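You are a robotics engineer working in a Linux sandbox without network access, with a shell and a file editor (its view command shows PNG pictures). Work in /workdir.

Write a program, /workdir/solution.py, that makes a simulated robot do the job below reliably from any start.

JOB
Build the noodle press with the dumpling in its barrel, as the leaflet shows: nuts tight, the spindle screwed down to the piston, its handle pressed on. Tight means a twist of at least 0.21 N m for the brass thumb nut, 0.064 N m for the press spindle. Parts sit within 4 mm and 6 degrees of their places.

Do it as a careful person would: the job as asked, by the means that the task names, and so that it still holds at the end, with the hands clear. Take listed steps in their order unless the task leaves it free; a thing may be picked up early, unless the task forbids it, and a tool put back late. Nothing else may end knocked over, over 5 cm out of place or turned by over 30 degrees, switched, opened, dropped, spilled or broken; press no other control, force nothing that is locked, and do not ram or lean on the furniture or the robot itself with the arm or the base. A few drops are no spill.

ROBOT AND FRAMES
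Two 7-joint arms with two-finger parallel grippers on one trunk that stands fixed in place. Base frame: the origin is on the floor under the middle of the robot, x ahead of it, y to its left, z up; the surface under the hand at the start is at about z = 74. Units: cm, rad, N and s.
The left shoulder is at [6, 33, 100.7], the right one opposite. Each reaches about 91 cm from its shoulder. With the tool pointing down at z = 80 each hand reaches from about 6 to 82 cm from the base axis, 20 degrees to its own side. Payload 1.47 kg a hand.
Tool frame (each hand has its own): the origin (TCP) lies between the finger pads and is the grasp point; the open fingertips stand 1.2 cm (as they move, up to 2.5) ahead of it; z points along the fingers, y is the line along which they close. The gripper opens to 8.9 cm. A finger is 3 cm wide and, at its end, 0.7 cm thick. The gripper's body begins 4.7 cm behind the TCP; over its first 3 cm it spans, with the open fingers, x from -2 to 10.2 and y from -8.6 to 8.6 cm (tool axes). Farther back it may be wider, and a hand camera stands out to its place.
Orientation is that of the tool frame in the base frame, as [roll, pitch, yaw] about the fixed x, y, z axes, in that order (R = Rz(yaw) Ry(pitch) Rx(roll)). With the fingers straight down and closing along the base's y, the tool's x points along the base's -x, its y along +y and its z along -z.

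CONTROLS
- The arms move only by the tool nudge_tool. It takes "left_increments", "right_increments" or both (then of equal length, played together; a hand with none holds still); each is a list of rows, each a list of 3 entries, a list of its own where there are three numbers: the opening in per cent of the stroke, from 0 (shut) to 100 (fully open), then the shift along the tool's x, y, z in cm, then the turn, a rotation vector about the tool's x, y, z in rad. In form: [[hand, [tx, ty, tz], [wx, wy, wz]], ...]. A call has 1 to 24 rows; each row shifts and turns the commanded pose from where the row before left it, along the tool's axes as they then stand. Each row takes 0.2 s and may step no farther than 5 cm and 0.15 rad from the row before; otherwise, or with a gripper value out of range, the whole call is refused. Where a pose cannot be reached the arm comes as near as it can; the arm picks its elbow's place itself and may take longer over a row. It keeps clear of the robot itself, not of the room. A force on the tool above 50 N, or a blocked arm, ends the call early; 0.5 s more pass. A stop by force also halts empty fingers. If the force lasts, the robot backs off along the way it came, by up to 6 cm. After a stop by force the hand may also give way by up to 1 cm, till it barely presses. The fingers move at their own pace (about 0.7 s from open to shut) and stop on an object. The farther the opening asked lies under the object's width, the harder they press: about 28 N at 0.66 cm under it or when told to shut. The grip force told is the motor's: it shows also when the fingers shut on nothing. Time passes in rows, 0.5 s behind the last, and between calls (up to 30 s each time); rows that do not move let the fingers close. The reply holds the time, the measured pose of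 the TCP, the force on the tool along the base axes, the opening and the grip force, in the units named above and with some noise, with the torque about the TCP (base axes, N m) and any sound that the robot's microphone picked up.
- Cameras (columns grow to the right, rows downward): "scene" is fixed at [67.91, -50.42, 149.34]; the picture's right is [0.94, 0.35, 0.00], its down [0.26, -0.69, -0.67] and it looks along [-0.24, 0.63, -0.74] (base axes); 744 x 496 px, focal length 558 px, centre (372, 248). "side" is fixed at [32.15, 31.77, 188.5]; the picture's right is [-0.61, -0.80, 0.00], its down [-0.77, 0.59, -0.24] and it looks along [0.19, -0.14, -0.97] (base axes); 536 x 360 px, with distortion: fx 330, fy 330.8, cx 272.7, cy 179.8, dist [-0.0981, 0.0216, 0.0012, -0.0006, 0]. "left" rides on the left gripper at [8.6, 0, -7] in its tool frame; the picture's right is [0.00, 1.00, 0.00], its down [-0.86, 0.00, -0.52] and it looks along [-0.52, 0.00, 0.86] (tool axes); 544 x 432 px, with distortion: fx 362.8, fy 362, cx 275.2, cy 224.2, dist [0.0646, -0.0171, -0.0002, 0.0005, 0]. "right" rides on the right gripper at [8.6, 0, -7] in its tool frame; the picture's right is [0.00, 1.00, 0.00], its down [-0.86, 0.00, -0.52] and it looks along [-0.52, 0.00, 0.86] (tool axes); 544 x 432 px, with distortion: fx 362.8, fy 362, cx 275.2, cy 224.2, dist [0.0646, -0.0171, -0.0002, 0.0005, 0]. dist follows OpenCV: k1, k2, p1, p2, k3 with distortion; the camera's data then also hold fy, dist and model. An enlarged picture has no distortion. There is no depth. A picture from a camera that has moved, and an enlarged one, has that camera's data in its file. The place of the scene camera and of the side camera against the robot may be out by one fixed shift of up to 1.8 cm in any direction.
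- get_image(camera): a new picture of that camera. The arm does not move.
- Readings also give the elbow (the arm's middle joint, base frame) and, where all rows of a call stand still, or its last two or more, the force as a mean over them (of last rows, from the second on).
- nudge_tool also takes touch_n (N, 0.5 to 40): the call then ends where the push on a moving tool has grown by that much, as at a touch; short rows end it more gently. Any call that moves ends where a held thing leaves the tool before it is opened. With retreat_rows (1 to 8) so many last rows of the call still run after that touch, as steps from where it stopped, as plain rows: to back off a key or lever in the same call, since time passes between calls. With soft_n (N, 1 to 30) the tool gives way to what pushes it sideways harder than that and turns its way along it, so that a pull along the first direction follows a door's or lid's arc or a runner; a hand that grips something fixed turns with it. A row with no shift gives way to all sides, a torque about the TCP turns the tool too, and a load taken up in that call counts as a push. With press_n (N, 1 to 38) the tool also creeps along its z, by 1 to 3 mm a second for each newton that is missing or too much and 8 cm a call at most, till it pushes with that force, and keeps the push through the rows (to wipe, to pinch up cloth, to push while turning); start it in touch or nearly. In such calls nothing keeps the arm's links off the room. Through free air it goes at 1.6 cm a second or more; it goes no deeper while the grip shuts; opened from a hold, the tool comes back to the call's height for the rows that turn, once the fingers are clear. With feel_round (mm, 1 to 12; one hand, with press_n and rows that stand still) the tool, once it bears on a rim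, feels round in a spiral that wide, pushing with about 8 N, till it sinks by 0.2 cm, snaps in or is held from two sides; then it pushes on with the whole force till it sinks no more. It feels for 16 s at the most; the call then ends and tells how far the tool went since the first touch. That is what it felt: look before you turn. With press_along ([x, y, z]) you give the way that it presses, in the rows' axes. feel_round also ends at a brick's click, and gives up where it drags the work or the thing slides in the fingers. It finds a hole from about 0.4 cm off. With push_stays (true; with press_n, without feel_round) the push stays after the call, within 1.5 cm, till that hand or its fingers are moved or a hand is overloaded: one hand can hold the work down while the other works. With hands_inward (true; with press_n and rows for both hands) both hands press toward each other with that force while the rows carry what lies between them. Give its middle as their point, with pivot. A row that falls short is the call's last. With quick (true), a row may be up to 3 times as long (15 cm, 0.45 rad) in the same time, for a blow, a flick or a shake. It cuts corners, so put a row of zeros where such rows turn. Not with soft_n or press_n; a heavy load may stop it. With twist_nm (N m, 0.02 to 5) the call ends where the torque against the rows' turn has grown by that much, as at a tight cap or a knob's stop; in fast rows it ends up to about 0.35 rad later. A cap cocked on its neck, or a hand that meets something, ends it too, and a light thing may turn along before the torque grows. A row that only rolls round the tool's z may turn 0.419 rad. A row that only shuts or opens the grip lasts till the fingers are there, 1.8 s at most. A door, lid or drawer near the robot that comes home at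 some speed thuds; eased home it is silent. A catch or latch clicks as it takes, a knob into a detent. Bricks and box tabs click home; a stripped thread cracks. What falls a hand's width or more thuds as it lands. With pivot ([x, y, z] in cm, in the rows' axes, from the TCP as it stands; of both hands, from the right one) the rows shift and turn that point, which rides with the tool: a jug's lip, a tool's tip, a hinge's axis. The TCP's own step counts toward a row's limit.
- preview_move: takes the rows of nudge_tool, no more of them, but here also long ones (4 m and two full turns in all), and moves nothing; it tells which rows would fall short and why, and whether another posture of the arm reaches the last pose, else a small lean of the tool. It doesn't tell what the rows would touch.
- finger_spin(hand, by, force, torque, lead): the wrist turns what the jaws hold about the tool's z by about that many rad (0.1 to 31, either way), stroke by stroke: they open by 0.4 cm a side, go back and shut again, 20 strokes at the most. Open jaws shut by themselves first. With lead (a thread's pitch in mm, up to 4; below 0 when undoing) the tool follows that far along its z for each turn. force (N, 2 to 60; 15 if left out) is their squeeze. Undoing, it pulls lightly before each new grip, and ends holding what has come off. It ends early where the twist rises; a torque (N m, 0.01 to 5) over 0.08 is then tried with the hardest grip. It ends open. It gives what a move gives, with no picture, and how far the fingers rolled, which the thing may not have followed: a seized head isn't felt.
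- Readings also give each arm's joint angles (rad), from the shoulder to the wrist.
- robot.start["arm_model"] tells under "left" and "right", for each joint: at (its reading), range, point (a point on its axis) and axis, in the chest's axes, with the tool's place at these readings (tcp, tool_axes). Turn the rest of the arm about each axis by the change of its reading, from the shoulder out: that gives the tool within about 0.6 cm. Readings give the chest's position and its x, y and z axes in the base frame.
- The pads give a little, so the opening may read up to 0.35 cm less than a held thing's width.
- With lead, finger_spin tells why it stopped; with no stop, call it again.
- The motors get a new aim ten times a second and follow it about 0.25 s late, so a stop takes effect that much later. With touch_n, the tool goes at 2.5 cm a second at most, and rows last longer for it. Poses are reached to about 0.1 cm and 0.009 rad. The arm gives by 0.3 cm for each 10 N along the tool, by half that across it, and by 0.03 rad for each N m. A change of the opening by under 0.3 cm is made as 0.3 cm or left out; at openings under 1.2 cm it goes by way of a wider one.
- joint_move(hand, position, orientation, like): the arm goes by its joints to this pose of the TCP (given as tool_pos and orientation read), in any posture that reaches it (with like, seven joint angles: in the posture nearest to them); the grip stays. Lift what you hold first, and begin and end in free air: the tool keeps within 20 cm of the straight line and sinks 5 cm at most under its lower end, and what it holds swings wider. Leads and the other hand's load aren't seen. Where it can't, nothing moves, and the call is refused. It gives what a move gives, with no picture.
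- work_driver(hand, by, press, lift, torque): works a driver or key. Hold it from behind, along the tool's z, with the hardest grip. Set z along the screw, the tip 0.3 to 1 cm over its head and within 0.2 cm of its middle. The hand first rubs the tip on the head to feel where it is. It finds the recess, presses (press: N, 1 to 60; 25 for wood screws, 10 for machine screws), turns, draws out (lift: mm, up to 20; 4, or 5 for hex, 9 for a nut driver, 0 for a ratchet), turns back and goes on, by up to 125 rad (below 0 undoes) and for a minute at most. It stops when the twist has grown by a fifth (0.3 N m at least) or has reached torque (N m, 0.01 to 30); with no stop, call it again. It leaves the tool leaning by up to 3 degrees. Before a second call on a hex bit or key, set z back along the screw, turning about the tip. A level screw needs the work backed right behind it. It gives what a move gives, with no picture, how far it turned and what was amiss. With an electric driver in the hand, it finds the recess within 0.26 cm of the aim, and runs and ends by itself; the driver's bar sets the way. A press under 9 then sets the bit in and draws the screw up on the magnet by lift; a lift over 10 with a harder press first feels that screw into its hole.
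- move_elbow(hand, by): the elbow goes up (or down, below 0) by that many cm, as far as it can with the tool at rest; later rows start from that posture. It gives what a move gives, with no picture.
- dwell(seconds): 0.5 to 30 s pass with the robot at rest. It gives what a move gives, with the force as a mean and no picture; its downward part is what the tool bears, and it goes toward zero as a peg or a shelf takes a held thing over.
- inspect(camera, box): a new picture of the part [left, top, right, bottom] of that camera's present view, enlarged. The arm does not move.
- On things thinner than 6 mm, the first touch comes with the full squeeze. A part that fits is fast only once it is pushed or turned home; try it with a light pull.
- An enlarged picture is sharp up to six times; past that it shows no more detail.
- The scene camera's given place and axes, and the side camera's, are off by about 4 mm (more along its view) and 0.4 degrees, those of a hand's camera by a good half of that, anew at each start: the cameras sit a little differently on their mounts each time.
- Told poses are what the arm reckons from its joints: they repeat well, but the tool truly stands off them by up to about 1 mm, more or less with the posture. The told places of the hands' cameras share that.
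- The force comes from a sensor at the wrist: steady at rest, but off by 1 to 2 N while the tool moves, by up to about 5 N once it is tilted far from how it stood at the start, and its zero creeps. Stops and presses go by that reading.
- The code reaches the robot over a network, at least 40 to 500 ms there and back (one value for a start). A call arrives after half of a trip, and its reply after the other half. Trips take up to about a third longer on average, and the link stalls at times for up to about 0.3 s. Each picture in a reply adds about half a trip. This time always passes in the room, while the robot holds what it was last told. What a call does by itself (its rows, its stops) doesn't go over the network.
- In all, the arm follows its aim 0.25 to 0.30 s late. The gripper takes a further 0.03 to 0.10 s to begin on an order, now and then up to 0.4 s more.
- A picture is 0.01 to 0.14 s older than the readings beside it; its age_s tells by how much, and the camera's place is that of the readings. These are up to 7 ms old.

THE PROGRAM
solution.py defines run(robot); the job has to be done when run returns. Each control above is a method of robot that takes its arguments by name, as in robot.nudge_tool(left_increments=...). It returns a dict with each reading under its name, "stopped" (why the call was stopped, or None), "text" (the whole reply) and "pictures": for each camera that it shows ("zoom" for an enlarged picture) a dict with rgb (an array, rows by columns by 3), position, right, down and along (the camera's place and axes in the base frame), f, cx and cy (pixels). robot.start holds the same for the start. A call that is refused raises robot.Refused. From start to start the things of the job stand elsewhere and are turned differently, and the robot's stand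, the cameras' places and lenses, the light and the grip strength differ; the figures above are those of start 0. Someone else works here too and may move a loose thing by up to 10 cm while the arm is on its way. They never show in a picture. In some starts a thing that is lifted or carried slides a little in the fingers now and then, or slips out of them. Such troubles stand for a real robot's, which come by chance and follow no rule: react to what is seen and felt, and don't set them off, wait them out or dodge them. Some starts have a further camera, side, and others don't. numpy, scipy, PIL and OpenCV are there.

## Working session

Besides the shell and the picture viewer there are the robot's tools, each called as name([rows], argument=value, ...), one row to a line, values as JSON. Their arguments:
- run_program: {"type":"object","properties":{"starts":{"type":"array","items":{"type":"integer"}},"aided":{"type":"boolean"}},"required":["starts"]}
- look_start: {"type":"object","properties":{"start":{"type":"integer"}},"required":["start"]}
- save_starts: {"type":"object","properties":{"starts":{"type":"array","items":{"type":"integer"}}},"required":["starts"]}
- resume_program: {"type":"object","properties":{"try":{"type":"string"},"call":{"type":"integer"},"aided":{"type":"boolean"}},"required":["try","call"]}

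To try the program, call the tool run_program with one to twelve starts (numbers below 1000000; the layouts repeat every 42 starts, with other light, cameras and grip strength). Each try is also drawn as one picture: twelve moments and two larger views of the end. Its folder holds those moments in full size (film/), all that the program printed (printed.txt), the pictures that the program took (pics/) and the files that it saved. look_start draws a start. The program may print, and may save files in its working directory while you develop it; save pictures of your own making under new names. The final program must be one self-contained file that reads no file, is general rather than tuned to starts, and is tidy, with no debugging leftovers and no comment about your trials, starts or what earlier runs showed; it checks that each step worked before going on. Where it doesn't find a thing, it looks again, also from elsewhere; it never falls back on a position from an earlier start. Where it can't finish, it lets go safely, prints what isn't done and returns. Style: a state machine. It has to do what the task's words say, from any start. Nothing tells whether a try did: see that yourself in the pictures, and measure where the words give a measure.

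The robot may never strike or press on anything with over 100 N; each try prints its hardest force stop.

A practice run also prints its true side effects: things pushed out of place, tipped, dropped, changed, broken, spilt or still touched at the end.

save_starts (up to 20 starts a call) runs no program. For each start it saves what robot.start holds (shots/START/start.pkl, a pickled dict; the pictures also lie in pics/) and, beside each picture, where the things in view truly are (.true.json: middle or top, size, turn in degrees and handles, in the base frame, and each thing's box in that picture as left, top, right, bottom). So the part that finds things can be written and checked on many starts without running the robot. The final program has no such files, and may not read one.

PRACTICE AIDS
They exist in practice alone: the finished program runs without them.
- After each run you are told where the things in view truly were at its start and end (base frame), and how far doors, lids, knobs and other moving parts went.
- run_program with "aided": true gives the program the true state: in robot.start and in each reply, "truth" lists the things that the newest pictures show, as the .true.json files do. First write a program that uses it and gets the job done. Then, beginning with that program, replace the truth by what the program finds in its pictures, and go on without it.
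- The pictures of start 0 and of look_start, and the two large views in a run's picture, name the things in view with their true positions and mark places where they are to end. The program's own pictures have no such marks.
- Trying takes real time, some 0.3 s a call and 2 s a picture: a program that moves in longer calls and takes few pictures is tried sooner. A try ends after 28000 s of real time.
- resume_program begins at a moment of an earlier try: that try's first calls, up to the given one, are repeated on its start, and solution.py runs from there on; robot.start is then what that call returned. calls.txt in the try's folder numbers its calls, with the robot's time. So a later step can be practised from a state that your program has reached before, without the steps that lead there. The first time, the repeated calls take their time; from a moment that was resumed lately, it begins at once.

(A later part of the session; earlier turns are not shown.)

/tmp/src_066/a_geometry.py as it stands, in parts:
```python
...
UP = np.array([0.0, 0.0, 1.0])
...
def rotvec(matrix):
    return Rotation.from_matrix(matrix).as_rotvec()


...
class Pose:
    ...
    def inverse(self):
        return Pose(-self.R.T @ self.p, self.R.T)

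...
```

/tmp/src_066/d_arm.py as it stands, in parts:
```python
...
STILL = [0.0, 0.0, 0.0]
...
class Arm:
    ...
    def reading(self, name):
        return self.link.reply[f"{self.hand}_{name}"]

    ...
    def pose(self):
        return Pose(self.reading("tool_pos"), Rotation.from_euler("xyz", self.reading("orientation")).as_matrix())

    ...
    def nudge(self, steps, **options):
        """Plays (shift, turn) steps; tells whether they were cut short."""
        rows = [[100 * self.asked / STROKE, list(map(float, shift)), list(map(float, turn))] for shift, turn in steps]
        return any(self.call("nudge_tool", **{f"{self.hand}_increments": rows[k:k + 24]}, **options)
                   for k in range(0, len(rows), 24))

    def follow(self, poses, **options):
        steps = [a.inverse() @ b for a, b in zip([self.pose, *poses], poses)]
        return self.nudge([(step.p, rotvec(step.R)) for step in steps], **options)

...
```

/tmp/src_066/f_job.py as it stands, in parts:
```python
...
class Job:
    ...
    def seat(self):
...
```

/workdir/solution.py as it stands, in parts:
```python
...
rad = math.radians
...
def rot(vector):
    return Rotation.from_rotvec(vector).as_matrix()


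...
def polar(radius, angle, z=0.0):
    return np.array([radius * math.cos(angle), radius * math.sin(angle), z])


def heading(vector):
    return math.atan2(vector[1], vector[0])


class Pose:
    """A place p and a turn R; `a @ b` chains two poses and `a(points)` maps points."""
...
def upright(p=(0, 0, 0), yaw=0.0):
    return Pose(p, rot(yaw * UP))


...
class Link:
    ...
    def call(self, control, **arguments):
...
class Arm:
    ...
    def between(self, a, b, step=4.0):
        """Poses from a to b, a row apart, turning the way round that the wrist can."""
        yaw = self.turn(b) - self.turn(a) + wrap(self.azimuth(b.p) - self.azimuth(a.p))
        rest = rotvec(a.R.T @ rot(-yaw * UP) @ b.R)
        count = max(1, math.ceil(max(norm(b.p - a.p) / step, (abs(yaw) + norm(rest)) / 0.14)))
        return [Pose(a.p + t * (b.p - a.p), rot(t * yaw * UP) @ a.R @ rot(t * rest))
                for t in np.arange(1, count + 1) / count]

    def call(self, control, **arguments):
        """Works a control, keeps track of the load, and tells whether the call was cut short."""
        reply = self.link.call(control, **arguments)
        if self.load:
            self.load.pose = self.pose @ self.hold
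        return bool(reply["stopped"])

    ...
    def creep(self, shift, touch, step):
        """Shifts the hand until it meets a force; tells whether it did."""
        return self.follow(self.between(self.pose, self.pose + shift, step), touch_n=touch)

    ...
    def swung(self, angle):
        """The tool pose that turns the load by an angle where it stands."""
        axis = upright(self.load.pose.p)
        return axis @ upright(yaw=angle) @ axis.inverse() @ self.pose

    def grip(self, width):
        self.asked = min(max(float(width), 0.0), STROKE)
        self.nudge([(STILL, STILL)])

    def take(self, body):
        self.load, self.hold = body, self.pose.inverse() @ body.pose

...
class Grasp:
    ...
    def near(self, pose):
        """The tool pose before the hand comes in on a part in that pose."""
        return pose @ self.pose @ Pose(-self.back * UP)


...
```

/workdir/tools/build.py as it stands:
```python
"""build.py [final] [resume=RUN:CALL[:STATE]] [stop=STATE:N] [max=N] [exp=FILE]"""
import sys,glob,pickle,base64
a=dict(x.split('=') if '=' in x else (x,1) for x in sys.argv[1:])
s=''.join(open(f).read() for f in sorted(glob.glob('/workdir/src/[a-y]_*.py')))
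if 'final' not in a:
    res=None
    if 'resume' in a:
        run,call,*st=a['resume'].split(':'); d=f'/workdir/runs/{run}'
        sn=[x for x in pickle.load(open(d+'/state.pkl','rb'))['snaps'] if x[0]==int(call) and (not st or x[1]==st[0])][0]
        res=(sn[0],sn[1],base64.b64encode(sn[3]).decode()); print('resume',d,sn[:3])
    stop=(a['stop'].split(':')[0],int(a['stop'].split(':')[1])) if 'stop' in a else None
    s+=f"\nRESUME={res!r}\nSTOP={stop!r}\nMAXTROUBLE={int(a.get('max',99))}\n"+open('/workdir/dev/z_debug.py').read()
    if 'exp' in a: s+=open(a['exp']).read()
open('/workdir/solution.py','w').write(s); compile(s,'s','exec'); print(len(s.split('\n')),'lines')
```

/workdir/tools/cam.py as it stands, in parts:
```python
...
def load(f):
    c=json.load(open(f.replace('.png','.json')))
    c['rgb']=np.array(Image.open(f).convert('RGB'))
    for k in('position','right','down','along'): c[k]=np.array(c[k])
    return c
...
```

```bash
cd /workdir && cat > dev/x14.py <<'EOF'

def experiment(job):
    arm, step, link = job.arm, job.step, job.link
    np.set_printoptions(precision=3)
    tip = arm.load.pose.p.copy(); seat = arm.pose; held = seat.inverse()(tip)
    def wr(): return np.r_[arm.reading('ft_force'), arm.reading('ft_torque')]
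    def shift(d, n=4): arm.nudge([(np.array(d, float) @ arm.pose.R, STILL)] + [(STILL, STILL)] * n)
    def show(tag): print(tag, 'w', wr() - idle, 'tcp', arm.pose.p - seat.p, 'peg', arm.pose(held) - tip, 'r', rotvec(arm.pose.R @ seat.R.T))
    arm.follow([seat + 1.2 * UP, seat + 2.4 * UP]); idle = 0; show('up')
    for _ in range(4): shift([0, 0, 0]); show('idle')
    idle = wr()
    arm.follow([seat + 1.2 * UP, seat + 0.3 * UP] + [seat + 0.15 * UP] * 4); show('in')
    for axis in (0, 1):
        for d in [0.03] * 4 + [-0.03] * 8 + [0.03] * 4:
            shift(np.eye(3)[axis] * d, 3); show(f'{axis} {d:+}')
EOF
python3 tools/build.py resume=063_start145:64:RELEASE exp=dev/x14.py
```

```text
resume /workdir/runs/063_start145 (64, 'RELEASE', 'leg')
1991 lines
```

resume_program(try="063_start145", call=64, aided=true)

```text
start 145: the program ran to its end; ended at 219 s after 38 calls; force stops 0; side effects: press leg0 is still touched; picture: runs/068_start145/film.png
truly, at the start (base frame, cm): cast iron press foot middle [45.4, 24.6, 75.6], turned -90.0 degrees; catch dish middle [35.7, 45.0, 75.2], turned -90.0 degrees; three-cornered plate middle [37.0, 65.5, 74.8], turned -90.0 degrees; three-armed yoke middle [52.5, 65.5, 75.4], turned -90.0 degrees; press leg middle [57.2, 6.5, 84.4], turned -90.0 degrees; brass sleeve middle [47.7, 6.5, 79.1], turned -90.0 degrees; press leg middle [57.2, -1.0, 84.4], turned -90.0 degrees; brass sleeve middle [47.7, -1.0, 79.1], turned -90.0 degrees; press leg middle [57.2, -8.5, 84.4], turned -90.0 degrees; brass sleeve middle [47.7, -8.5, 79.1], turned -90.0 degrees; holed die cup middle [46.7, 44.0, 75.6], turned -90.0 degrees; press barrel middle [47.7, -18.0, 77.5], turned -90.0 degrees; rice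 dumpling middle [33.7, -18.0, 76.1], turned -90.0 degrees; press piston middle [39.2, -8.5, 77.0], turned -90.0 degrees; brass thumb nut middle [32.2, 6.5, 75.1], turned -90.0 degrees; brass thumb nut middle [32.2, -1.0, 75.1], turned -90.0 degrees
truly, at the end (base frame, cm): cast iron press foot middle [45.4, 24.6, 75.6], turned -90.0 degrees; catch dish middle [45.4, 24.5, 76.2], turned -76.0 degrees; three-cornered plate middle [37.0, 65.5, 74.8], turned -90.0 degrees; three-armed yoke middle [52.5, 65.5, 75.4], turned -90.0 degrees; press leg middle [52.6, 24.5, 85.6], turned -2.0 degrees; brass sleeve middle [47.7, 6.5, 79.1], turned -90.0 degrees; press leg middle [57.2, -1.0, 84.4], turned -90.0 degrees; brass sleeve middle [47.7, -1.0, 79.1], turned -90.0 degrees; press leg middle [57.2, -8.5, 84.4], turned -90.0 degrees; brass sleeve middle [47.7, -8.5, 79.1], turned -90.0 degrees; holed die cup middle [46.7, 44.0, 75.6], turned -90.0 degrees; press barrel middle [47.7, -18.0, 77.5], turned -90.0 degrees; rice dumpling middle [33.7, -18.0, 76.1], turned -90.0 degrees; press piston middle [39.2, -8.5, 77.0], turned -90.0 degrees; brass thumb nut middle [32.2, 6.5, 75.1], turned -90.0 degrees; brass thumb nut middle [32.2, -1.0, 75.1], turned -90.0 degrees
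 [-0.09 -0.02  0.14] r [0. 0. 0.]
0 -0.03 w [ 0.6   0.    0.4   0.04 -0.08  0.  ] tcp [-0.1  -0.02  0.13] peg [-0.1  -0.02  0.13] r [0. 0. 0.]
0 +0.03 w [ 0.6   0.1   0.3   0.02 -0.07  0.  ] tcp [-0.1  -0.02  0.13] peg [-0.1  -0.02  0.13] r [0. 0. 0.]
0 +0.03 w [ 0.7   0.    0.3   0.02 -0.04  0.  ] tcp [-0.1  -0.02  0.13] peg [-0.1  -0.02  0.13] r [0. 0. 0.]
0 +0.03 w [-0.2  -0.4   0.1  -0.02  0.01  0.  ] tcp [-0.01  0.03  0.12] peg [-0.01  0.03  0.12] r [ 0.    -0.     0.002]
0 +0.03 w [-0.1  -0.2   0.5  -0.02  0.11  0.  ] tcp [-0.02  0.01  0.1 ] peg [0.007 0.027 0.1  ] r [ 0.001 -0.002 -0.   ]
1 +0.03 w [-0.1  -0.2   0.5   0.    0.09  0.  ] tcp [-0.02  0.01  0.1 ] peg [0.007 0.027 0.1  ] r [ 0.001 -0.002 -0.   ]
1 +0.03 w [-0.2  -0.2   0.4  -0.01  0.07  0.  ] tcp [-0.02  0.01  0.1 ] peg [0.007 0.027 0.1  ] r [ 0.001 -0.002 -0.   ]
1 +0.03 w [-0.1  -1.   -0.5  -0.06  0.07  0.  ] tcp [0.03 0.13 0.15] peg [0.076 0.117 0.15 ] r [-0.001 -0.003 -0.   ]
1 +0.03 w [-0.1  -0.7  -0.3  -0.08  0.05  0.  ] tcp [0.03 0.13 0.15] peg [0.076 0.117 0.15 ] r [-0.001 -0.003 -0.   ]
1 -0.03 w [-0.1  -0.7  -0.3  -0.06  0.05 -0.01] tcp [0.03 0.13 0.15] peg [0.076 0.117 0.15 ] r [-0.001 -0.003 -0.   ]
1 -0.03 w [ 0.2  -0.5  -0.4  -0.08  0.07 -0.01] tcp [0.03 0.13 0.15] peg [0.076 0.117 0.15 ] r [-0.001 -0.003 -0.   ]
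1 -0.03 w [ 0.5   0.    0.1   0.06 -0.06 -0.02] tcp [0.   0.05 0.15] peg [0.027 0.067 0.15 ] r [ 0.001 -0.002 -0.   ]
1 -0.03 w [ 0.3   0.1  -0.2   0.   -0.09 -0.01] tcp [0.01 0.07 0.11] peg [0.01 0.07 0.11] r [0. 0. 0.]
1 -0.03 w [ 0.4   0.5  -0.2   0.11  0.02 -0.01] tcp [ 0.06 -0.01  0.16] peg [0.025 0.045 0.16 ] r [0.003 0.002 0.   ]
1 -0.03 w [ 0.3   0.6  -0.3   0.08  0.01 -0.01] tcp [ 0.06 -0.01  0.16] peg [0.025 0.045 0.16 ] r [0.003 0.002 0.   ]
1 -0.03 w [ 0.1   0.3  -0.1   0.1  -0.02 -0.01] tcp [ 0.06 -0.02  0.17] peg [-0.002  0.018  0.17 ] r [0.002 0.004 0.   ]
1 -0.03 w [ 0.4   1.3   0.8   0.13 -0.01  0.05] tcp [-0.01 -0.12  0.12] peg [-0.045 -0.065  0.12 ] r [0.003 0.002 0.002]
1 +0.03 w [ 0.1   0.4  -0.1   0.11  0.02  0.01] tcp [-0.01 -0.11  0.17] peg [-0.045 -0.055  0.17 ] r [0.003 0.002 0.   ]
1 +0.03 w [ 0.3   0.4   0.    0.06  0.   -0.01] tcp [-0.01 -0.09  0.12] peg [-0.055 -0.08   0.12 ] r [0.001 0.003 0.   ]
1 +0.03 w [ 0.1   0.4  -0.1   0.07  0.    0.  ] tcp [-0.01 -0.09  0.12] peg [-0.055 -0.08   0.12 ] r [0.001 0.003 0.   ]
1 +0.03 w [-0.4  -0.1   0.1  -0.07  0.07  0.  ] tcp [0.04 0.03 0.1 ] peg [-0.06   0.006  0.1  ] r [-0.002  0.006  0.   ]
```

```bash
cd /workdir && ls shots | tr '\n' ' '; cat > dev/x15.py <<'EOF'

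def experiment(job):
    import json
    arm, step, link = job.arm, job.step, job.link
    rng = np.random.default_rng(int(link.reply['clock'] * 1000))
    key = str(np.round(link.robot.start['left_tool_pos'], 0).tolist())
    v = VARIANT.get(key, 1)
    out = open('exp.txt', 'w')
    def truth():
        T = link.reply.get('truth', [])
        f = [t for t in T if t['name'].endswith('foot')]
        if not f: return None
        f = f[0]; near = [t for t in T if t['name'].split()[-1] in ('dish', 'leg')]
        near.sort(key=lambda t: t['name'])
        return [round(link.reply['clock'], 1)] + [[*t['centre'], t['yaw'], t['tilt']] for t in [f] + near]
    def fpose(T): return upright([*T[1][:2], 74], rad(T[1][3]))
    def moved(a, b): return a and b and (np.abs(np.array(a[1][:2]) - b[1][:2]).max() > 0.15 or abs(a[1][3] - b[1][3]) > 1)
    link.call('get_image', camera='scene'); T0 = truth()
    F0, seat0 = fpose(T0), arm.swung(-0.043) + 0.1 * UP
    tip0 = tip = arm.load.pose.p.copy(); arm.load = None; events = 0
    try:
      for k in range(CYCLES):
        rec = dict(k=k, v=v, lean=job.plan.take.lean)
        T = truth()
        if not T or len(T) < 6: link.call('get_image', camera='scene'); T = truth()
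        if len(T) < 6 or max(t[4] for t in T[3:6]) > 3 or T[1][4] > 0: print('bad', T); break
        M = fpose(T) @ F0.inverse(); seat = M @ seat0; tip = M(tip0)
        if k:
            arm.follow([*arm.between(arm.pose, seat, 1.0), seat])
            arm.grip(0)
            if arm.width < 0.5: print('empty'); break
            seat = arm.pose
            d = np.r_[rng.normal(0, 0.04, 2), 0]; r = rng.normal(0, [0.003, 0.003, 0.02])
            goal = Pose(tip + d, rot(r)) @ Pose(-tip) @ seat
            arm.follow([seat + 0.7 * UP, goal + 0.7 * UP, goal + 0.25 * UP]); rec['stop'] = arm.creep(-0.9 * UP, 4, 0.1)
        here, axis = arm.pose, upright(tip)
        def turned(a, dz): return axis @ upright(dz * UP, a) @ axis.inverse() @ here
        def tilted(pose, angle, toward):
            pivot = tip + 0.85 * UP
            return Pose(pivot, rot(polar(angle, heading(tip - fpose(T).p) + toward + math.pi / 2))) @ Pose(-pivot) @ pose
        way = [turned(0, -0.2), turned(0.1, -0.2), turned(0.1, -0.2), turned(0.043, -0.2)] if k else [here]
        end = turned(0.043 if k else 0, 0)
        if v == 1: way += [tilted(end, 0.052, math.pi / 4)]
        if v == 2: way += [tilted(end, 0.038, 0)]
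        if v == 3: way += [tilted(end, 0.026, math.pi / 4)]
        arm.follow(way + way[-1:] * 2)
        rec['f'], rec['t'] = arm.reading('ft_force'), arm.reading('ft_torque')
        S = [truth()]
        arm.asked = 4.5
        arm.nudge([(STILL, STILL)] * 7); S.append(truth())
        for _ in range(12):
            if not moved(S[-2], S[-1]): break
            link.call('dwell', seconds=0.5); S.append(truth())
        rec['S'] = S; events += bool(moved(S[0], S[-1]))
        print(json.dumps(rec), file=out, flush=True)
    except Trouble as e: print(e)
    print('variant', v, 'cycles', k, 'events', events, 'clock', link.reply['clock'])
EOF
cat > tools/variants.py <<'EOF'
"""variants.py CYCLES start:variant ... -> appends the table to solution.py"""
import sys,pickle,numpy as np
t={}
for a in sys.argv[2:]:
    s,v=a.split(':'); st=pickle.load(open(f'/workdir/shots/{s}/start.pkl','rb')); t[str(np.round(st['left_tool_pos'],0).tolist())]=int(v)
assert len(t)==len(sys.argv)-2, t
open('/workdir/solution.py','a').write(f'\nCYCLES={sys.argv[1]}\nVARIANT={t!r}\n'); print(t)
EOF
python3 tools/build.py stop=RELEASE:15 exp=dev/x15.py && python3 tools/variants.py 60 7:0 10:1 17:2 18:3 20:1 23:2 26:3 27:1 33:0 1:2 3:3 5:1
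```

```text
0 1 10 11 12 13 14 15 16 17 18 19 2 20 21 22 23 24 25 26 27 28 29 3 30 31 32 33 34 35 36 37 38 39 4 40 41 5 6 7 8 9 2033 lines
{'[44.0, 14.0, 104.0]': 0, '[42.0, 20.0, 109.0]': 1, '[46.0, 7.0, 103.0]': 2, '[42.0, 20.0, 108.0]': 3, '[49.0, 20.0, 99.0]': 1, '[45.0, 9.0, 105.0]': 2, '[40.0, 23.0, 104.0]': 3, '[45.0, 9.0, 103.0]': 1, '[45.0, 10.0, 100.0]': 0, '[45.0, 11.0, 105.0]': 2, '[40.0, 23.0, 108.0]': 3, '[42.0, 19.0, 108.0]': 1}
```

run_program(starts=[7,10,17,18,20,23,26,27,33,1,3,5], aided=true)

```text
start 7: the program ran to its end; ended at 322 s after 165 calls; force stops 0; side effects: press leg1 is still touched; picture: runs/069_start7/film.png
truly, at the start (base frame, cm): cast iron press foot middle [51.2, 20.0, 75.6], turned -90.0 degrees; catch dish middle [40.7, 40.0, 75.2], turned -90.0 degrees; three-cornered plate middle [42.0, 60.5, 74.8], turned -90.0 degrees; three-armed yoke middle [57.5, 60.5, 75.4], turned -90.0 degrees; press leg middle [62.2, 1.5, 84.4], turned -90.0 degrees; brass sleeve middle [52.7, 1.5, 79.1], turned -90.0 degrees; press leg middle [62.2, -6.0, 84.4], turned -90.0 degrees; brass sleeve middle [52.7, -6.0, 79.1], turned -90.0 degrees; press leg middle [62.2, -13.5, 84.4], turned -90.0 degrees; brass sleeve middle [52.7, -13.5, 79.1], turned -90.0 degrees; holed die cup middle [51.7, 39.0, 75.6], turned -90.0 degrees; press barrel middle [52.7, -23.0, 77.5], turned -90.0 degrees; rice dumpling middle [38.7, -23.0, 76.1], turned -90.0 degrees; press piston middle [44.2, -13.5, 77.0], turned -90.0 degrees; brass thumb nut middle [37.2, 1.5, 75.1], turned -90.0 degrees; brass thumb nut middle [37.2, -6.0, 75.1], turned -90.0 degrees
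truly, at the end (base frame, cm): cast iron press foot middle [50.6, 20.9, 75.6], turned -74.0 degrees; catch dish middle [50.8, 20.8, 76.2], turned -37.0 degrees; three-cornered plate middle [42.0, 60.5, 74.8], turned -90.0 degrees; three-armed yoke middle [57.5, 60.5, 75.4], turned -90.0 degrees; press leg middle [57.5, 22.8, 85.4], turned 16.0 degrees; brass sleeve middle [52.7, 1.5, 79.1], turned -90.0 degrees; press leg middle [47.3, 19.6, 84.3], turned -136.0 degrees; brass sleeve middle [52.7, -6.0, 79.1], turned -90.0 degrees; press leg middle [48.5, 13.7, 85.5], turned -14.0 degrees; brass sleeve middle [52.7, -13.5, 79.1], turned -90.0 degrees; holed die cup middle [51.7, 39.0, 75.6], turned -90.0 degrees; press barrel middle [52.7, -23.0, 77.5], turned -90.0 degrees; rice dumpling middle [38.7, -23.0, 76.1], turned -90.0 degrees; press piston middle [44.2, -13.5, 77.0], turned -90.0 degrees; brass thumb nut middle [37.2, 1.5, 75.1], turned -90.0 degrees; brass thumb nut middle [37.2, -6.0, 75.1], turned -90.0 degrees
bad [322.2, [50.6, 20.9, 75.6, -74.0, 0], [50.8, 20.8, 76.2, -37.0, 0], [57.6, 22.8, 85.5, 16.0, 0], [47.3, 19.6, 84.3, -136.0, 43], [48.5, 13.7, 85.5, -14.0, 2]]
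variant 0 cycles 10 events 1 clock 322.2
clock 322.2 calls 165 left to do 15

start 10: the program ran to its end; ended at 243 s after 117 calls; force stops 0; side effects: press leg2 is still touched; picture: runs/069_start10/film.png
truly, at the start (base frame, cm): cast iron press foot middle [50.3, 25.1, 75.6], turned -93.0 degrees; catch dish middle [41.3, 46.2, 75.2], turned -89.0 degrees; three-cornered plate middle [42.2, 66.7, 74.8], turned -89.0 degrees; three-armed yoke middle [57.7, 67.0, 75.4], turned -89.0 degrees; press leg middle [62.2, 6.5, 84.4], turned -90.0 degrees; brass sleeve middle [52.7, 6.5, 79.1], turned -90.0 degrees; press leg middle [62.2, -1.0, 84.4], turned -90.0 degrees; brass sleeve middle [52.7, -1.0, 79.1], turned -90.0 degrees; press leg middle [62.2, -8.5, 84.4], turned -90.0 degrees; brass sleeve middle [52.7, -8.5, 79.1], turned -90.0 degrees; holed die cup middle [52.3, 45.4, 75.6], turned -89.0 degrees; press barrel middle [52.7, -18.0, 77.5], turned -90.0 degrees; rice dumpling middle [38.7, -18.0, 76.1], turned -90.0 degrees; press piston middle [44.2, -8.5, 77.0], turned -90.0 degrees; brass thumb nut middle [37.2, 6.5, 75.1], turned -90.0 degrees; brass thumb nut middle [37.2, -1.0, 75.1], turned -90.0 degrees
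truly, at the end (base frame, cm): cast iron press foot middle [50.5, 24.0, 75.6], turned -118.0 degrees; catch dish middle [50.5, 23.9, 76.2], turned -120.0 degrees; three-cornered plate middle [42.2, 66.7, 74.8], turned -89.0 degrees; three-armed yoke middle [57.7, 67.0, 75.4], turned -89.0 degrees; press leg middle [56.9, 20.6, 85.4], turned -28.0 degrees; brass sleeve middle [52.7, 6.5, 79.1], turned -90.0 degrees; press leg middle [50.1, 36.5, 74.9], turned 86.0 degrees; brass sleeve middle [52.7, -1.0, 79.1], turned -90.0 degrees; press leg middle [44.8, 20.0, 85.5], turned -58.0 degrees; brass sleeve middle [52.7, -8.5, 79.1], turned -90.0 degrees; holed die cup middle [52.3, 45.4, 75.6], turned -89.0 degrees; press barrel middle [52.7, -18.0, 77.5], turned -90.0 degrees; rice dumpling middle [38.7, -18.0, 76.1], turned -90.0 degrees; press piston middle [44.2, -8.5, 77.0], turned -90.0 degrees; brass thumb nut middle [37.2, 6.5, 75.1], turned -90.0 degrees; brass thumb nut middle [37.2, -1.0, 75.1], turned -90.0 degrees
bad [242.7, [50.5, 24.0, 75.6, -118.0, 0], [50.5, 23.9, 76.2, -120.0, 0], [56.9, 20.6, 85.4, -28.0, 0], [50.1, 36.5, 74.9, 86.0, 90], [44.8, 20.0, 85.5, -58.0, 2]]
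variant 1 cycles 1 events 1 clock 242.7
clock 242.7 calls 117 left to do 15

start 17: the program ran to its end; ended at 251 s after 120 calls; force stops 0; side effects: none; picture: runs/069_start17/film.png
truly, at the start (base frame, cm): cast iron press foot middle [55.6, 10.1, 75.6], turned -87.0 degrees; catch dish middle [44.7, 31.8, 75.2], turned -93.0 degrees; three-cornered plate middle [47.1, 52.2, 74.8], turned -93.0 degrees; three-armed yoke middle [62.6, 51.4, 75.4], turned -93.0 degrees; press leg middle [67.2, -8.5, 84.4], turned -90.0 degrees; brass sleeve middle [57.7, -8.5, 79.1], turned -90.0 degrees; press leg middle [67.2, -16.0, 84.4], turned -90.0 degrees; brass sleeve middle [57.7, -16.0, 79.1], turned -90.0 degrees; press leg middle [67.2, -23.5, 84.4], turned -90.0 degrees; brass sleeve middle [57.7, -23.5, 79.1], turned -90.0 degrees; holed die cup middle [55.6, 30.2, 75.6], turned -93.0 degrees; press barrel middle [57.7, -33.0, 77.5], turned -90.0 degrees; rice dumpling middle [43.7, -33.0, 76.1], turned -90.0 degrees; press piston middle [49.2, -23.5, 77.0], turned -90.0 degrees; brass thumb nut middle [42.2, -8.5, 75.1], turned -90.0 degrees; brass thumb nut middle [42.2, -16.0, 75.1], turned -90.0 degrees
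truly, at the end (base frame, cm): cast iron press foot middle [53.1, 8.2, 75.6], turned -79.0 degrees; catch dish middle [53.0, 8.1, 76.2], turned -82.0 degrees; three-cornered plate middle [47.1, 52.2, 74.8], turned -93.0 degrees; three-armed yoke middle [62.6, 51.4, 75.4], turned -93.0 degrees; press leg middle [47.2, 9.1, 77.6], turned -102.0 degrees; brass sleeve middle [57.7, -8.5, 79.1], turned -90.0 degrees; press leg middle [37.9, 19.2, 74.9], turned 153.0 degrees; brass sleeve middle [57.7, -16.0, 79.1], turned -90.0 degrees; press leg middle [50.7, 1.4, 85.5], turned -19.0 degrees; brass sleeve middle [57.7, -23.5, 79.1], turned -90.0 degrees; holed die cup middle [55.6, 30.2, 75.6], turned -93.0 degrees; press barrel middle [57.7, -33.0, 77.5], turned -90.0 degrees; rice dumpling middle [43.7, -33.0, 76.1], turned -90.0 degrees; press piston middle [49.2, -23.5, 77.0], turned -90.0 degrees; brass thumb nut middle [42.2, -8.5, 75.1], turned -90.0 degrees; brass thumb nut middle [42.2, -16.0, 75.1], turned -90.0 degrees
bad [251.2, [53.1, 8.2, 75.6, -79.0, 0], [53.0, 8.1, 76.2, -82.0, 0], [47.2, 9.1, 77.6, -102.0, 83], [37.9, 19.2, 74.9, 153.0, 96], [50.7, 1.5, 85.5, -19.0, 0]]
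variant 2 cycles 2 events 1 clock 251.2
clock 251.2 calls 120 left to do 15

start 18: the program ran to its end; ended at 753 s after 396 calls; force stops 1, the hardest at 782 N; side effects: press leg2 does not stay where it was left; press leg1 does not stay where it was left; press dish does not stay where it was left; press leg0 does not stay where it was left; picture: runs/069_start18/film.png
truly, at the start (base frame, cm): cast iron press foot middle [61.2, 20.0, 75.6], turned -90.0 degrees; catch dish middle [49.9, 39.3, 75.2], turned -90.0 degrees; three-cornered plate middle [51.3, 59.8, 74.8], turned -90.0 degrees; three-armed yoke middle [66.8, 59.8, 75.4], turned -90.0 degrees; press leg middle [72.2, 1.5, 84.4], turned -90.0 degrees; brass sleeve middle [62.7, 1.5, 79.1], turned -90.0 degrees; press leg middle [72.2, -6.0, 84.4], turned -90.0 degrees; brass sleeve middle [62.7, -6.0, 79.1], turned -90.0 degrees; press leg middle [72.2, -13.5, 84.4], turned -90.0 degrees; brass sleeve middle [62.7, -13.5, 79.1], turned -90.0 degrees; holed die cup middle [60.9, 38.3, 75.6], turned -90.0 degrees; press barrel middle [62.7, -23.0, 77.5], turned -90.0 degrees; rice dumpling middle [48.7, -23.0, 76.1], turned -90.0 degrees; press piston middle [54.2, -13.5, 77.0], turned -90.0 degrees; brass thumb nut middle [47.2, 1.5, 75.1], turned -90.0 degrees; brass thumb nut middle [47.2, -6.0, 75.1], turned -90.0 degrees
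truly, at the end (base frame, cm): cast iron press foot middle [75.9, 29.8, 77.2], turned -163.0 degrees; catch dish middle [76.1, 29.4, 77.8], turned -99.0 degrees; three-cornered plate middle [51.2, 59.9, 74.8], turned -90.0 degrees; three-armed yoke middle [66.7, 59.9, 75.4], turned -90.0 degrees; press leg middle [78.7, 21.3, 85.9], turned -163.0 degrees; brass sleeve middle [62.7, 1.5, 79.1], turned -90.0 degrees; press leg middle [81.4, 33.8, 87.4], turned -44.0 degrees; brass sleeve middle [62.7, -6.0, 79.1], turned -90.0 degrees; press leg middle [69.7, 29.6, 87.6], turned -104.0 degrees; brass sleeve middle [62.7, -13.5, 79.1], turned -90.0 degrees; holed die cup middle [60.9, 38.4, 75.6], turned -90.0 degrees; press barrel middle [62.7, -23.0, 77.5], turned -90.0 degrees; rice dumpling middle [48.7, -23.0, 76.1], turned -90.0 degrees; press piston middle [54.2, -13.5, 77.0], turned -90.0 degrees; brass thumb nut middle [47.2, 1.5, 75.1], turned -90.0 degrees; brass thumb nut middle [47.2, -6.0, 75.1], turned -90.0 degrees
bad [753.1, [75.9, 29.9, 77.1, -163.0, 9], [76.0, 29.6, 77.8, -99.0, 9], [78.7, 21.4, 86.2, -164.0, 11], [81.3, 33.9, 87.2, -43.0, 7], [69.3, 30.4, 87.6, -103.0, 7]]
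variant 3 cycles 49 events 1 clock 753.1
clock 753.1 calls 396 left to do 15

start 20: the program ran to its end; ended at 516 s after 234 calls; force stops 0; side effects: none; picture: runs/069_start20/film.png
truly, at the start (base frame, cm): cast iron press foot middle [48.7, 20.3, 75.6], turned -88.0 degrees; catch dish middle [40.7, 40.0, 75.2], turned -90.0 degrees; three-cornered plate middle [42.0, 60.5, 74.8], turned -90.0 degrees; three-armed yoke middle [57.5, 60.5, 75.4], turned -90.0 degrees; press leg middle [62.2, 1.5, 84.4], turned -90.0 degrees; brass sleeve middle [52.7, 1.5, 79.1], turned -90.0 degrees; press leg middle [62.2, -6.0, 84.4], turned -90.0 degrees; brass sleeve middle [52.7, -6.0, 79.1], turned -90.0 degrees; press leg middle [62.2, -13.5, 84.4], turned -90.0 degrees; brass sleeve middle [52.7, -13.5, 79.1], turned -90.0 degrees; holed die cup middle [51.7, 39.0, 75.6], turned -90.0 degrees; press barrel middle [52.7, -23.0, 77.5], turned -90.0 degrees; rice dumpling middle [38.7, -23.0, 76.1], turned -90.0 degrees; press piston middle [44.2, -13.5, 77.0], turned -90.0 degrees; brass thumb nut middle [37.2, 1.5, 75.1], turned -90.0 degrees; brass thumb nut middle [37.2, -6.0, 75.1], turned -90.0 degrees
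truly, at the end (base frame, cm): cast iron press foot middle [49.7, 18.8, 75.6], turned -80.0 degrees; catch dish middle [49.8, 18.9, 76.2], turned -46.0 degrees; three-cornered plate middle [42.0, 60.5, 74.8], turned -90.0 degrees; three-armed yoke middle [57.5, 60.5, 75.4], turned -90.0 degrees; press leg middle [56.8, 20.1, 85.4], turned -80.0 degrees; brass sleeve middle [52.7, 1.5, 79.1], turned -90.0 degrees; press leg middle [-6.8, 14.8, 5.4], turned -85.0 degrees; brass sleeve middle [52.7, -6.0, 79.1], turned -90.0 degrees; press leg middle [47.3, 12.0, 85.4], turned -20.0 degrees; brass sleeve middle [52.7, -13.5, 79.1], turned -90.0 degrees; holed die cup middle [51.7, 39.0, 75.6], turned -90.0 degrees; press barrel middle [52.7, -23.0, 77.5], turned -90.0 degrees; rice dumpling middle [38.7, -23.0, 76.1], turned -90.0 degrees; press piston middle [44.2, -13.5, 77.0], turned -90.0 degrees; brass thumb nut middle [37.2, 1.5, 75.1], turned -90.0 degrees; brass thumb nut middle [37.2, -6.0, 75.1], turned -90.0 degrees
  (call 88, CHECK)
leg: it is not in its place
bad [515.5, [49.7, 18.8, 75.6, -80.0, 0], [49.8, 18.9, 76.2, -46.0, 0], [56.8, 20.1, 85.4, -80.0, 0], [-6.8, 14.8, 5.4, -85.0, 90], [47.3, 12.0, 85.4, -20.0, 0]]
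variant 1 cycles 16 events 1 clock 515.5
clock 515.5 calls 234 left to do 15

start 23: the program ran to its end; ended at 262 s after 126 calls; force stops 0; side effects: none; picture: runs/069_start23/film.png
truly, at the start (base frame, cm): cast iron press foot middle [61.3, 15.2, 75.6], turned -91.0 degrees; catch dish middle [51.5, 35.0, 75.2], turned -88.0 degrees; three-cornered plate middle [52.0, 55.5, 74.8], turned -88.0 degrees; three-armed yoke middle [67.4, 56.1, 75.4], turned -88.0 degrees; press leg middle [71.3, -3.3, 84.4], turned -87.0 degrees; brass sleeve middle [61.8, -3.8, 79.1], turned -87.0 degrees; press leg middle [71.7, -10.8, 84.4], turned -87.0 degrees; brass sleeve middle [62.3, -11.3, 79.1], turned -87.0 degrees; press leg middle [72.2, -18.3, 84.4], turned -87.0 degrees; brass sleeve middle [62.7, -18.8, 79.1], turned -87.0 degrees; holed die cup middle [62.5, 34.4, 75.6], turned -88.0 degrees; press barrel middle [63.2, -28.3, 77.5], turned -87.0 degrees; rice dumpling middle [49.2, -29.1, 76.1], turned -87.0 degrees; press piston middle [54.2, -19.3, 77.0], turned -87.0 degrees; brass thumb nut middle [46.4, -4.7, 75.1], turned -87.0 degrees; brass thumb nut middle [46.8, -12.2, 75.1], turned -87.0 degrees
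truly, at the end (base frame, cm): cast iron press foot middle [59.7, 18.3, 75.6], turned -91.0 degrees; catch dish middle [60.3, 19.4, 76.5], turned -72.0 degrees; three-cornered plate middle [51.9, 56.7, 74.8], turned -88.0 degrees; three-armed yoke middle [67.4, 57.3, 75.4], turned -88.0 degrees; press leg middle [41.1, 24.0, 74.7], turned -129.0 degrees; brass sleeve middle [61.8, -3.8, 79.1], turned -87.0 degrees; press leg middle [56.2, 24.6, 85.5], turned 29.0 degrees; brass sleeve middle [62.3, -11.3, 79.1], turned -87.0 degrees; press leg middle [56.0, 12.2, 85.5], turned -31.0 degrees; brass sleeve middle [62.7, -18.8, 79.1], turned -87.0 degrees; holed die cup middle [62.5, 35.6, 75.6], turned -88.0 degrees; press barrel middle [63.2, -28.3, 77.5], turned -87.0 degrees; rice dumpling middle [49.2, -29.1, 76.1], turned -87.0 degrees; press piston middle [54.2, -19.3, 77.0], turned -87.0 degrees; brass thumb nut middle [46.4, -4.7, 75.1], turned -87.0 degrees; brass thumb nut middle [46.8, -12.2, 75.1], turned -87.0 degrees
bad [261.9, [59.7, 18.3, 75.6, -91.0, 0], [60.3, 19.3, 76.5, -72.0, 3], [41.2, 24.0, 74.7, -133.0, 94], [56.2, 24.7, 85.5, 29.0, 1], [56.0, 12.1, 85.5, -31.0, 0]]
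variant 2 cycles 2 events 1 clock 261.9
clock 261.9 calls 126 left to do 15

start 26: the program ran to its end; ended at 426 s after 227 calls; force stops 0; side effects: none; picture: runs/069_start26/film.png
truly, at the start (base frame, cm): cast iron press foot middle [51.2, 25.0, 75.6], turned -90.0 degrees; catch dish middle [40.0, 46.4, 75.2], turned -90.0 degrees; three-cornered plate middle [41.4, 66.9, 74.8], turned -90.0 degrees; three-armed yoke middle [56.9, 66.8, 75.4], turned -90.0 degrees; press leg middle [62.2, 6.5, 84.4], turned -90.0 degrees; brass sleeve middle [52.7, 6.5, 79.1], turned -90.0 degrees; press leg middle [62.2, -1.0, 84.4], turned -90.0 degrees; brass sleeve middle [52.7, -1.0, 79.1], turned -90.0 degrees; press leg middle [62.2, -8.5, 84.4], turned -90.0 degrees; brass sleeve middle [52.7, -8.5, 79.1], turned -90.0 degrees; holed die cup middle [51.0, 45.3, 75.6], turned -90.0 degrees; press barrel middle [52.7, -18.0, 77.5], turned -90.0 degrees; rice dumpling middle [38.7, -18.0, 76.1], turned -90.0 degrees; press piston middle [44.2, -8.5, 77.0], turned -90.0 degrees; brass thumb nut middle [37.2, 6.5, 75.1], turned -90.0 degrees; brass thumb nut middle [37.2, -1.0, 75.1], turned -90.0 degrees
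truly, at the end (base frame, cm): cast iron press foot middle [46.0, 26.7, 75.6], turned -84.0 degrees; catch dish middle [45.9, 26.5, 76.2], turned -40.0 degrees; three-cornered plate middle [41.4, 66.9, 74.8], turned -90.0 degrees; three-armed yoke middle [56.9, 66.8, 75.4], turned -90.0 degrees; press leg middle [59.6, 12.3, 75.7], turned -4.0 degrees; brass sleeve middle [52.7, 6.5, 79.1], turned -90.0 degrees; press leg middle [41.8, 32.4, 85.4], turned -54.0 degrees; brass sleeve middle [52.7, -1.0, 79.1], turned -90.0 degrees; press leg middle [43.1, 20.0, 85.5], turned -114.0 degrees; brass sleeve middle [52.7, -8.5, 79.1], turned -90.0 degrees; holed die cup middle [51.0, 45.3, 75.6], turned -90.0 degrees; press barrel middle [52.7, -18.0, 77.5], turned -90.0 degrees; rice dumpling middle [38.7, -18.0, 76.1], turned -90.0 degrees; press piston middle [44.2, -8.5, 77.0], turned -90.0 degrees; brass thumb nut middle [37.2, 6.5, 75.1], turned -90.0 degrees; brass thumb nut middle [37.2, -1.0, 75.1], turned -90.0 degrees
bad [425.8, [46.0, 26.7, 75.6, -84.0, 0], [45.9, 26.5, 76.2, -40.0, 0], [59.6, 12.3, 75.7, -4.0, 84], [41.8, 32.4, 85.4, -54.0, 0], [43.2, 20.1, 85.5, -114.0, 0]]
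variant 3 cycles 20 events 1 clock 425.8
clock 425.8 calls 227 left to do 15

start 27: the program ran to its end; ended at 346 s after 178 calls; force stops 1, the hardest at 399 N; side effects: none; picture: runs/069_start27/film.png
truly, at the start (base frame, cm): cast iron press foot middle [61.2, 15.0, 75.6], turned -90.0 degrees; catch dish middle [50.5, 35.6, 75.2], turned -88.0 degrees; three-cornered plate middle [51.2, 56.2, 74.8], turned -88.0 degrees; three-armed yoke middle [66.7, 56.6, 75.4], turned -88.0 degrees; press leg middle [72.2, -3.5, 84.4], turned -90.0 degrees; brass sleeve middle [62.7, -3.5, 79.1], turned -90.0 degrees; press leg middle [72.2, -11.0, 84.4], turned -90.0 degrees; brass sleeve middle [62.7, -11.0, 79.1], turned -90.0 degrees; press leg middle [72.2, -18.5, 84.4], turned -90.0 degrees; brass sleeve middle [62.7, -18.5, 79.1], turned -90.0 degrees; holed die cup middle [61.5, 34.9, 75.6], turned -88.0 degrees; press barrel middle [62.7, -28.0, 77.5], turned -90.0 degrees; rice dumpling middle [48.7, -28.0, 76.1], turned -90.0 degrees; press piston middle [54.2, -18.5, 77.0], turned -90.0 degrees; brass thumb nut middle [47.2, -3.5, 75.1], turned -90.0 degrees; brass thumb nut middle [47.2, -11.0, 75.1], turned -90.0 degrees
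truly, at the end (base frame, cm): cast iron press foot middle [64.7, 21.3, 76.2], turned -141.0 degrees; catch dish middle [64.9, 21.1, 76.9], turned -109.0 degrees; three-cornered plate middle [51.6, 57.2, 74.8], turned -87.0 degrees; three-armed yoke middle [67.1, 57.9, 75.4], turned -87.0 degrees; press leg middle [69.4, 15.0, 85.7], turned -141.0 degrees; brass sleeve middle [62.7, -3.5, 79.1], turned -90.0 degrees; press leg middle [67.3, 27.3, 86.6], turned -21.0 degrees; brass sleeve middle [62.7, -11.0, 79.1], turned -90.0 degrees; press leg middle [57.8, 19.5, 86.0], turned -81.0 degrees; brass sleeve middle [62.7, -18.5, 79.1], turned -90.0 degrees; holed die cup middle [61.9, 41.4, 75.6], turned -78.0 degrees; press barrel middle [62.7, -28.0, 77.5], turned -90.0 degrees; rice dumpling middle [48.7, -28.0, 76.1], turned -90.0 degrees; press piston middle [54.2, -18.5, 77.0], turned -90.0 degrees; brass thumb nut middle [47.2, -3.5, 75.1], turned -90.0 degrees; brass thumb nut middle [47.2, -11.0, 75.1], turned -90.0 degrees
bad [345.5, [64.9, 21.6, 76.3, -143.0, 4], [65.1, 21.4, 77.0, -111.0, 5], [69.5, 15.1, 85.7, -143.0, 5], [68.2, 27.3, 86.7, -23.0, 5], [57.9, 20.3, 86.3, -83.0, 3]]
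variant 1 cycles 11 events 1 clock 345.5
clock 345.5 calls 178 left to do 15

start 33: the program ran to its end; ended at 1107 s after 378 calls; force stops 1, the hardest at 62 N; side effects: none; picture: runs/069_start33/film.png
truly, at the start (base frame, cm): cast iron press foot middle [46.2, 10.0, 75.6], turned -90.0 degrees; catch dish middle [35.6, 29.9, 75.2], turned -88.0 degrees; three-cornered plate middle [36.2, 50.5, 74.8], turned -88.0 degrees; three-armed yoke middle [51.7, 50.9, 75.4], turned -88.0 degrees; press leg middle [57.2, -8.5, 84.4], turned -90.0 degrees; brass sleeve middle [47.7, -8.5, 79.1], turned -90.0 degrees; press leg middle [57.2, -16.0, 84.4], turned -90.0 degrees; brass sleeve middle [47.7, -16.0, 79.1], turned -90.0 degrees; press leg middle [57.2, -23.5, 84.4], turned -90.0 degrees; brass sleeve middle [47.7, -23.5, 79.1], turned -90.0 degrees; holed die cup middle [46.6, 29.3, 75.6], turned -88.0 degrees; press barrel middle [47.7, -33.0, 77.5], turned -90.0 degrees; rice dumpling middle [33.7, -33.0, 76.1], turned -90.0 degrees; press piston middle [39.2, -23.5, 77.0], turned -90.0 degrees; brass thumb nut middle [32.2, -8.5, 75.1], turned -90.0 degrees; brass thumb nut middle [32.2, -16.0, 75.1], turned -90.0 degrees
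truly, at the end (base frame, cm): cast iron press foot middle [50.6, 10.9, 75.6], turned -107.0 degrees; catch dish middle [43.8, 13.2, 76.4], turned -107.0 degrees; three-cornered plate middle [36.2, 51.4, 74.8], turned -88.0 degrees; three-armed yoke middle [51.7, 51.9, 75.4], turned -88.0 degrees; press leg middle [60.4, 9.0, 86.3], turned -106.0 degrees; brass sleeve middle [47.7, -8.5, 79.1], turned -90.0 degrees; press leg middle [60.0, 15.4, 76.1], turned -34.0 degrees; brass sleeve middle [47.7, -16.0, 79.1], turned -90.0 degrees; press leg middle [36.3, -1.1, 75.6], turned -52.0 degrees; brass sleeve middle [47.7, -23.5, 79.1], turned -90.0 degrees; holed die cup middle [46.6, 30.3, 75.6], turned -88.0 degrees; press barrel middle [47.7, -33.0, 77.5], turned -90.0 degrees; rice dumpling middle [33.7, -33.0, 76.1], turned -90.0 degrees; press piston middle [39.2, -23.5, 77.0], turned -90.0 degrees; brass thumb nut middle [32.2, -8.5, 75.1], turned -90.0 degrees; brass thumb nut middle [32.2, -16.0, 75.1], turned -90.0 degrees
  (call 30, REACH)
dish: it is not where it was
  (call 170, SEAT)
leg: it does not go in
  (call 228, SEAT)
leg: it does not go in
  (call 288, SEAT)
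leg: it does not go in
  long seat leg (call 335)
bad [1106.9, [50.6, 10.9, 75.6, -107.0, 0], [43.8, 13.2, 76.4, -107.0, 4], [60.4, 9.0, 86.3, -106.0, 17], [60.0, 15.4, 76.1, -34.0, 93], [36.3, -1.1, 75.6, -52.0, 92]]
variant 0 cycles 6 events 1 clock 1106.9
clock 1106.9 calls 378 left to do 15

start 1: the program ran to its end; ended at 292 s after 123 calls; force stops 1, the hardest at 50 N; side effects: press leg1 on the floor; picture: runs/069_start1/film.png
truly, at the start (base frame, cm): cast iron press foot middle [56.2, 10.0, 75.6], turned -90.0 degrees; catch dish middle [45.7, 30.0, 75.2], turned -90.0 degrees; three-cornered plate middle [47.0, 50.5, 74.8], turned -90.0 degrees; three-armed yoke middle [62.5, 50.5, 75.4], turned -90.0 degrees; press leg middle [67.2, -8.5, 84.4], turned -90.0 degrees; brass sleeve middle [57.7, -8.5, 79.1], turned -90.0 degrees; press leg middle [67.2, -16.0, 84.4], turned -90.0 degrees; brass sleeve middle [57.7, -16.0, 79.1], turned -90.0 degrees; press leg middle [67.2, -23.5, 84.4], turned -90.0 degrees; brass sleeve middle [57.7, -23.5, 79.1], turned -90.0 degrees; holed die cup middle [56.7, 29.0, 75.6], turned -90.0 degrees; press barrel middle [57.7, -33.0, 77.5], turned -90.0 degrees; rice dumpling middle [43.7, -33.0, 76.1], turned -90.0 degrees; press piston middle [49.2, -23.5, 77.0], turned -90.0 degrees; brass thumb nut middle [42.2, -8.5, 75.1], turned -90.0 degrees; brass thumb nut middle [42.2, -16.0, 75.1], turned -90.0 degrees
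truly, at the end (base frame, cm): cast iron press foot middle [53.2, 12.8, 75.6], turned -118.0 degrees; catch dish middle [54.0, 13.1, 76.4], turned -102.0 degrees; three-cornered plate middle [47.0, 51.2, 74.8], turned -90.0 degrees; three-armed yoke middle [62.5, 51.1, 75.4], turned -90.0 degrees; press leg middle [59.6, 9.4, 85.4], turned -29.0 degrees; brass sleeve middle [57.7, -8.5, 79.1], turned -90.0 degrees; press leg middle [5.9, 19.8, 0.9], turned 26.0 degrees; brass sleeve middle [57.7, -16.0, 79.1], turned -90.0 degrees; press leg middle [47.1, 8.9, 85.4], turned -58.0 degrees; brass sleeve middle [57.7, -23.5, 79.1], turned -90.0 degrees; holed die cup middle [56.7, 29.7, 75.6], turned -90.0 degrees; press barrel middle [57.7, -33.0, 77.5], turned -90.0 degrees; rice dumpling middle [43.7, -33.0, 76.1], turned -90.0 degrees; press piston middle [49.2, -23.5, 77.0], turned -90.0 degrees; brass thumb nut middle [42.2, -8.5, 75.1], turned -90.0 degrees; brass thumb nut middle [42.2, -16.0, 75.1], turned -90.0 degrees
bad [292.3, [53.2, 12.8, 75.6, -118.0, 0], [54.0, 13.1, 76.4, -102.0, 3], [59.6, 9.4, 85.4, -29.0, 0], [8.6, 21.1, 0.9, -154.0, 90], [47.1, 8.9, 85.4, -58.0, 0]]
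variant 2 cycles 2 events 1 clock 292.3
clock 292.3 calls 123 left to do 15

start 3: the program ran to its end; ended at 481 s after 220 calls; force stops 0; side effects: none; picture: runs/069_start3/film.png
truly, at the start (base frame, cm): cast iron press foot middle [61.2, 25.0, 75.6], turned -90.0 degrees; catch dish middle [49.8, 46.4, 75.2], turned -92.0 degrees; three-cornered plate middle [51.7, 66.8, 74.8], turned -92.0 degrees; three-armed yoke middle [67.2, 66.3, 75.4], turned -92.0 degrees; press leg middle [72.3, 6.3, 84.4], turned -91.0 degrees; brass sleeve middle [62.8, 6.4, 79.1], turned -91.0 degrees; press leg middle [72.2, -1.2, 84.4], turned -91.0 degrees; brass sleeve middle [62.7, -1.1, 79.1], turned -91.0 degrees; press leg middle [72.1, -8.7, 84.4], turned -91.0 degrees; brass sleeve middle [62.6, -8.6, 79.1], turned -91.0 degrees; holed die cup middle [60.8, 45.0, 75.6], turned -92.0 degrees; press barrel middle [62.5, -18.1, 77.5], turned -91.0 degrees; rice dumpling middle [48.5, -18.0, 76.1], turned -91.0 degrees; press piston middle [54.1, -8.5, 77.0], turned -91.0 degrees; brass thumb nut middle [47.3, 6.5, 75.1], turned -91.0 degrees; brass thumb nut middle [47.2, -1.0, 75.1], turned -91.0 degrees
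truly, at the end (base frame, cm): cast iron press foot middle [62.1, 24.4, 75.6], turned -97.0 degrees; catch dish middle [62.3, 24.5, 76.2], turned -50.0 degrees; three-cornered plate middle [51.7, 66.8, 74.8], turned -92.0 degrees; three-armed yoke middle [67.2, 66.3, 75.4], turned -92.0 degrees; press leg middle [56.9, 27.2, 77.6], turned 61.0 degrees; brass sleeve middle [62.8, 6.4, 79.1], turned -91.0 degrees; press leg middle [59.3, 31.1, 85.4], turned 23.0 degrees; brass sleeve middle [62.7, -1.1, 79.1], turned -91.0 degrees; press leg middle [57.7, 18.7, 85.4], turned -37.0 degrees; brass sleeve middle [62.6, -8.6, 79.1], turned -91.0 degrees; holed die cup middle [60.8, 45.0, 75.6], turned -92.0 degrees; press barrel middle [62.5, -18.1, 77.5], turned -91.0 degrees; rice dumpling middle [48.5, -18.0, 76.1], turned -91.0 degrees; press piston middle [54.1, -8.5, 77.0], turned -91.0 degrees; brass thumb nut middle [47.3, 6.5, 75.1], turned -91.0 degrees; brass thumb nut middle [47.2, -1.0, 75.1], turned -91.0 degrees
bad [480.5, [62.1, 24.4, 75.6, -97.0, 0], [62.3, 24.5, 76.2, -50.0, 0], [56.9, 27.2, 77.6, 61.0, 83], [59.3, 31.1, 85.4, 23.0, 0], [57.7, 18.7, 85.4, -37.0, 0]]
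variant 3 cycles 19 events 1 clock 480.5
clock 480.5 calls 220 left to do 15

start 5: the program ran to its end; ended at 261 s after 124 calls; force stops 0; side effects: none; picture: runs/069_start5/film.png
truly, at the start (base frame, cm): cast iron press foot middle [57.5, 25.5, 75.6], turned -89.0 degrees; catch dish middle [45.6, 45.7, 75.2], turned -89.0 degrees; three-cornered plate middle [46.6, 66.2, 74.8], turned -89.0 degrees; three-armed yoke middle [62.1, 66.4, 75.4], turned -89.0 degrees; press leg middle [66.4, 7.3, 84.4], turned -88.0 degrees; brass sleeve middle [56.9, 6.9, 79.1], turned -88.0 degrees; press leg middle [66.7, -0.2, 84.4], turned -88.0 degrees; brass sleeve middle [57.2, -0.5, 79.1], turned -88.0 degrees; press leg middle [67.0, -7.7, 84.4], turned -88.0 degrees; brass sleeve middle [57.5, -8.0, 79.1], turned -88.0 degrees; holed die cup middle [56.7, 44.9, 75.6], turned -89.0 degrees; press barrel middle [57.8, -17.5, 77.5], turned -88.0 degrees; rice dumpling middle [43.9, -18.0, 76.1], turned -88.0 degrees; press piston middle [49.0, -8.4, 77.0], turned -88.0 degrees; brass thumb nut middle [41.5, 6.4, 75.1], turned -88.0 degrees; brass thumb nut middle [41.7, -1.1, 75.1], turned -88.0 degrees
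truly, at the end (base frame, cm): cast iron press foot middle [59.7, 27.0, 75.6], turned -81.0 degrees; catch dish middle [59.8, 27.0, 76.2], turned -70.0 degrees; three-cornered plate middle [46.6, 66.2, 74.8], turned -89.0 degrees; three-armed yoke middle [62.1, 66.4, 75.4], turned -89.0 degrees; press leg middle [66.8, 28.1, 85.5], turned 9.0 degrees; brass sleeve middle [56.9, 6.9, 79.1], turned -88.0 degrees; press leg middle [55.2, 32.7, 85.5], turned -51.0 degrees; brass sleeve middle [57.2, -0.5, 79.1], turned -88.0 degrees; press leg middle [62.4, 32.9, 77.7], turned 132.0 degrees; brass sleeve middle [57.5, -8.0, 79.1], turned -88.0 degrees; holed die cup middle [56.6, 44.9, 75.6], turned -89.0 degrees; press barrel middle [57.8, -17.5, 77.5], turned -88.0 degrees; rice dumpling middle [43.9, -18.0, 76.1], turned -88.0 degrees; press piston middle [49.0, -8.4, 77.0], turned -88.0 degrees; brass thumb nut middle [41.5, 6.4, 75.1], turned -88.0 degrees; brass thumb nut middle [41.7, -1.1, 75.1], turned -88.0 degrees
bad [261.1, [59.7, 27.0, 75.6, -81.0, 0], [59.8, 27.0, 76.2, -70.0, 0], [66.8, 28.1, 85.5, 9.0, 0], [55.2, 32.7, 85.4, -51.0, 0], [62.4, 32.9, 77.7, 132.0, 83]]
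variant 1 cycles 3 events 1 clock 261.1
clock 261.1 calls 124 left to do 15
```

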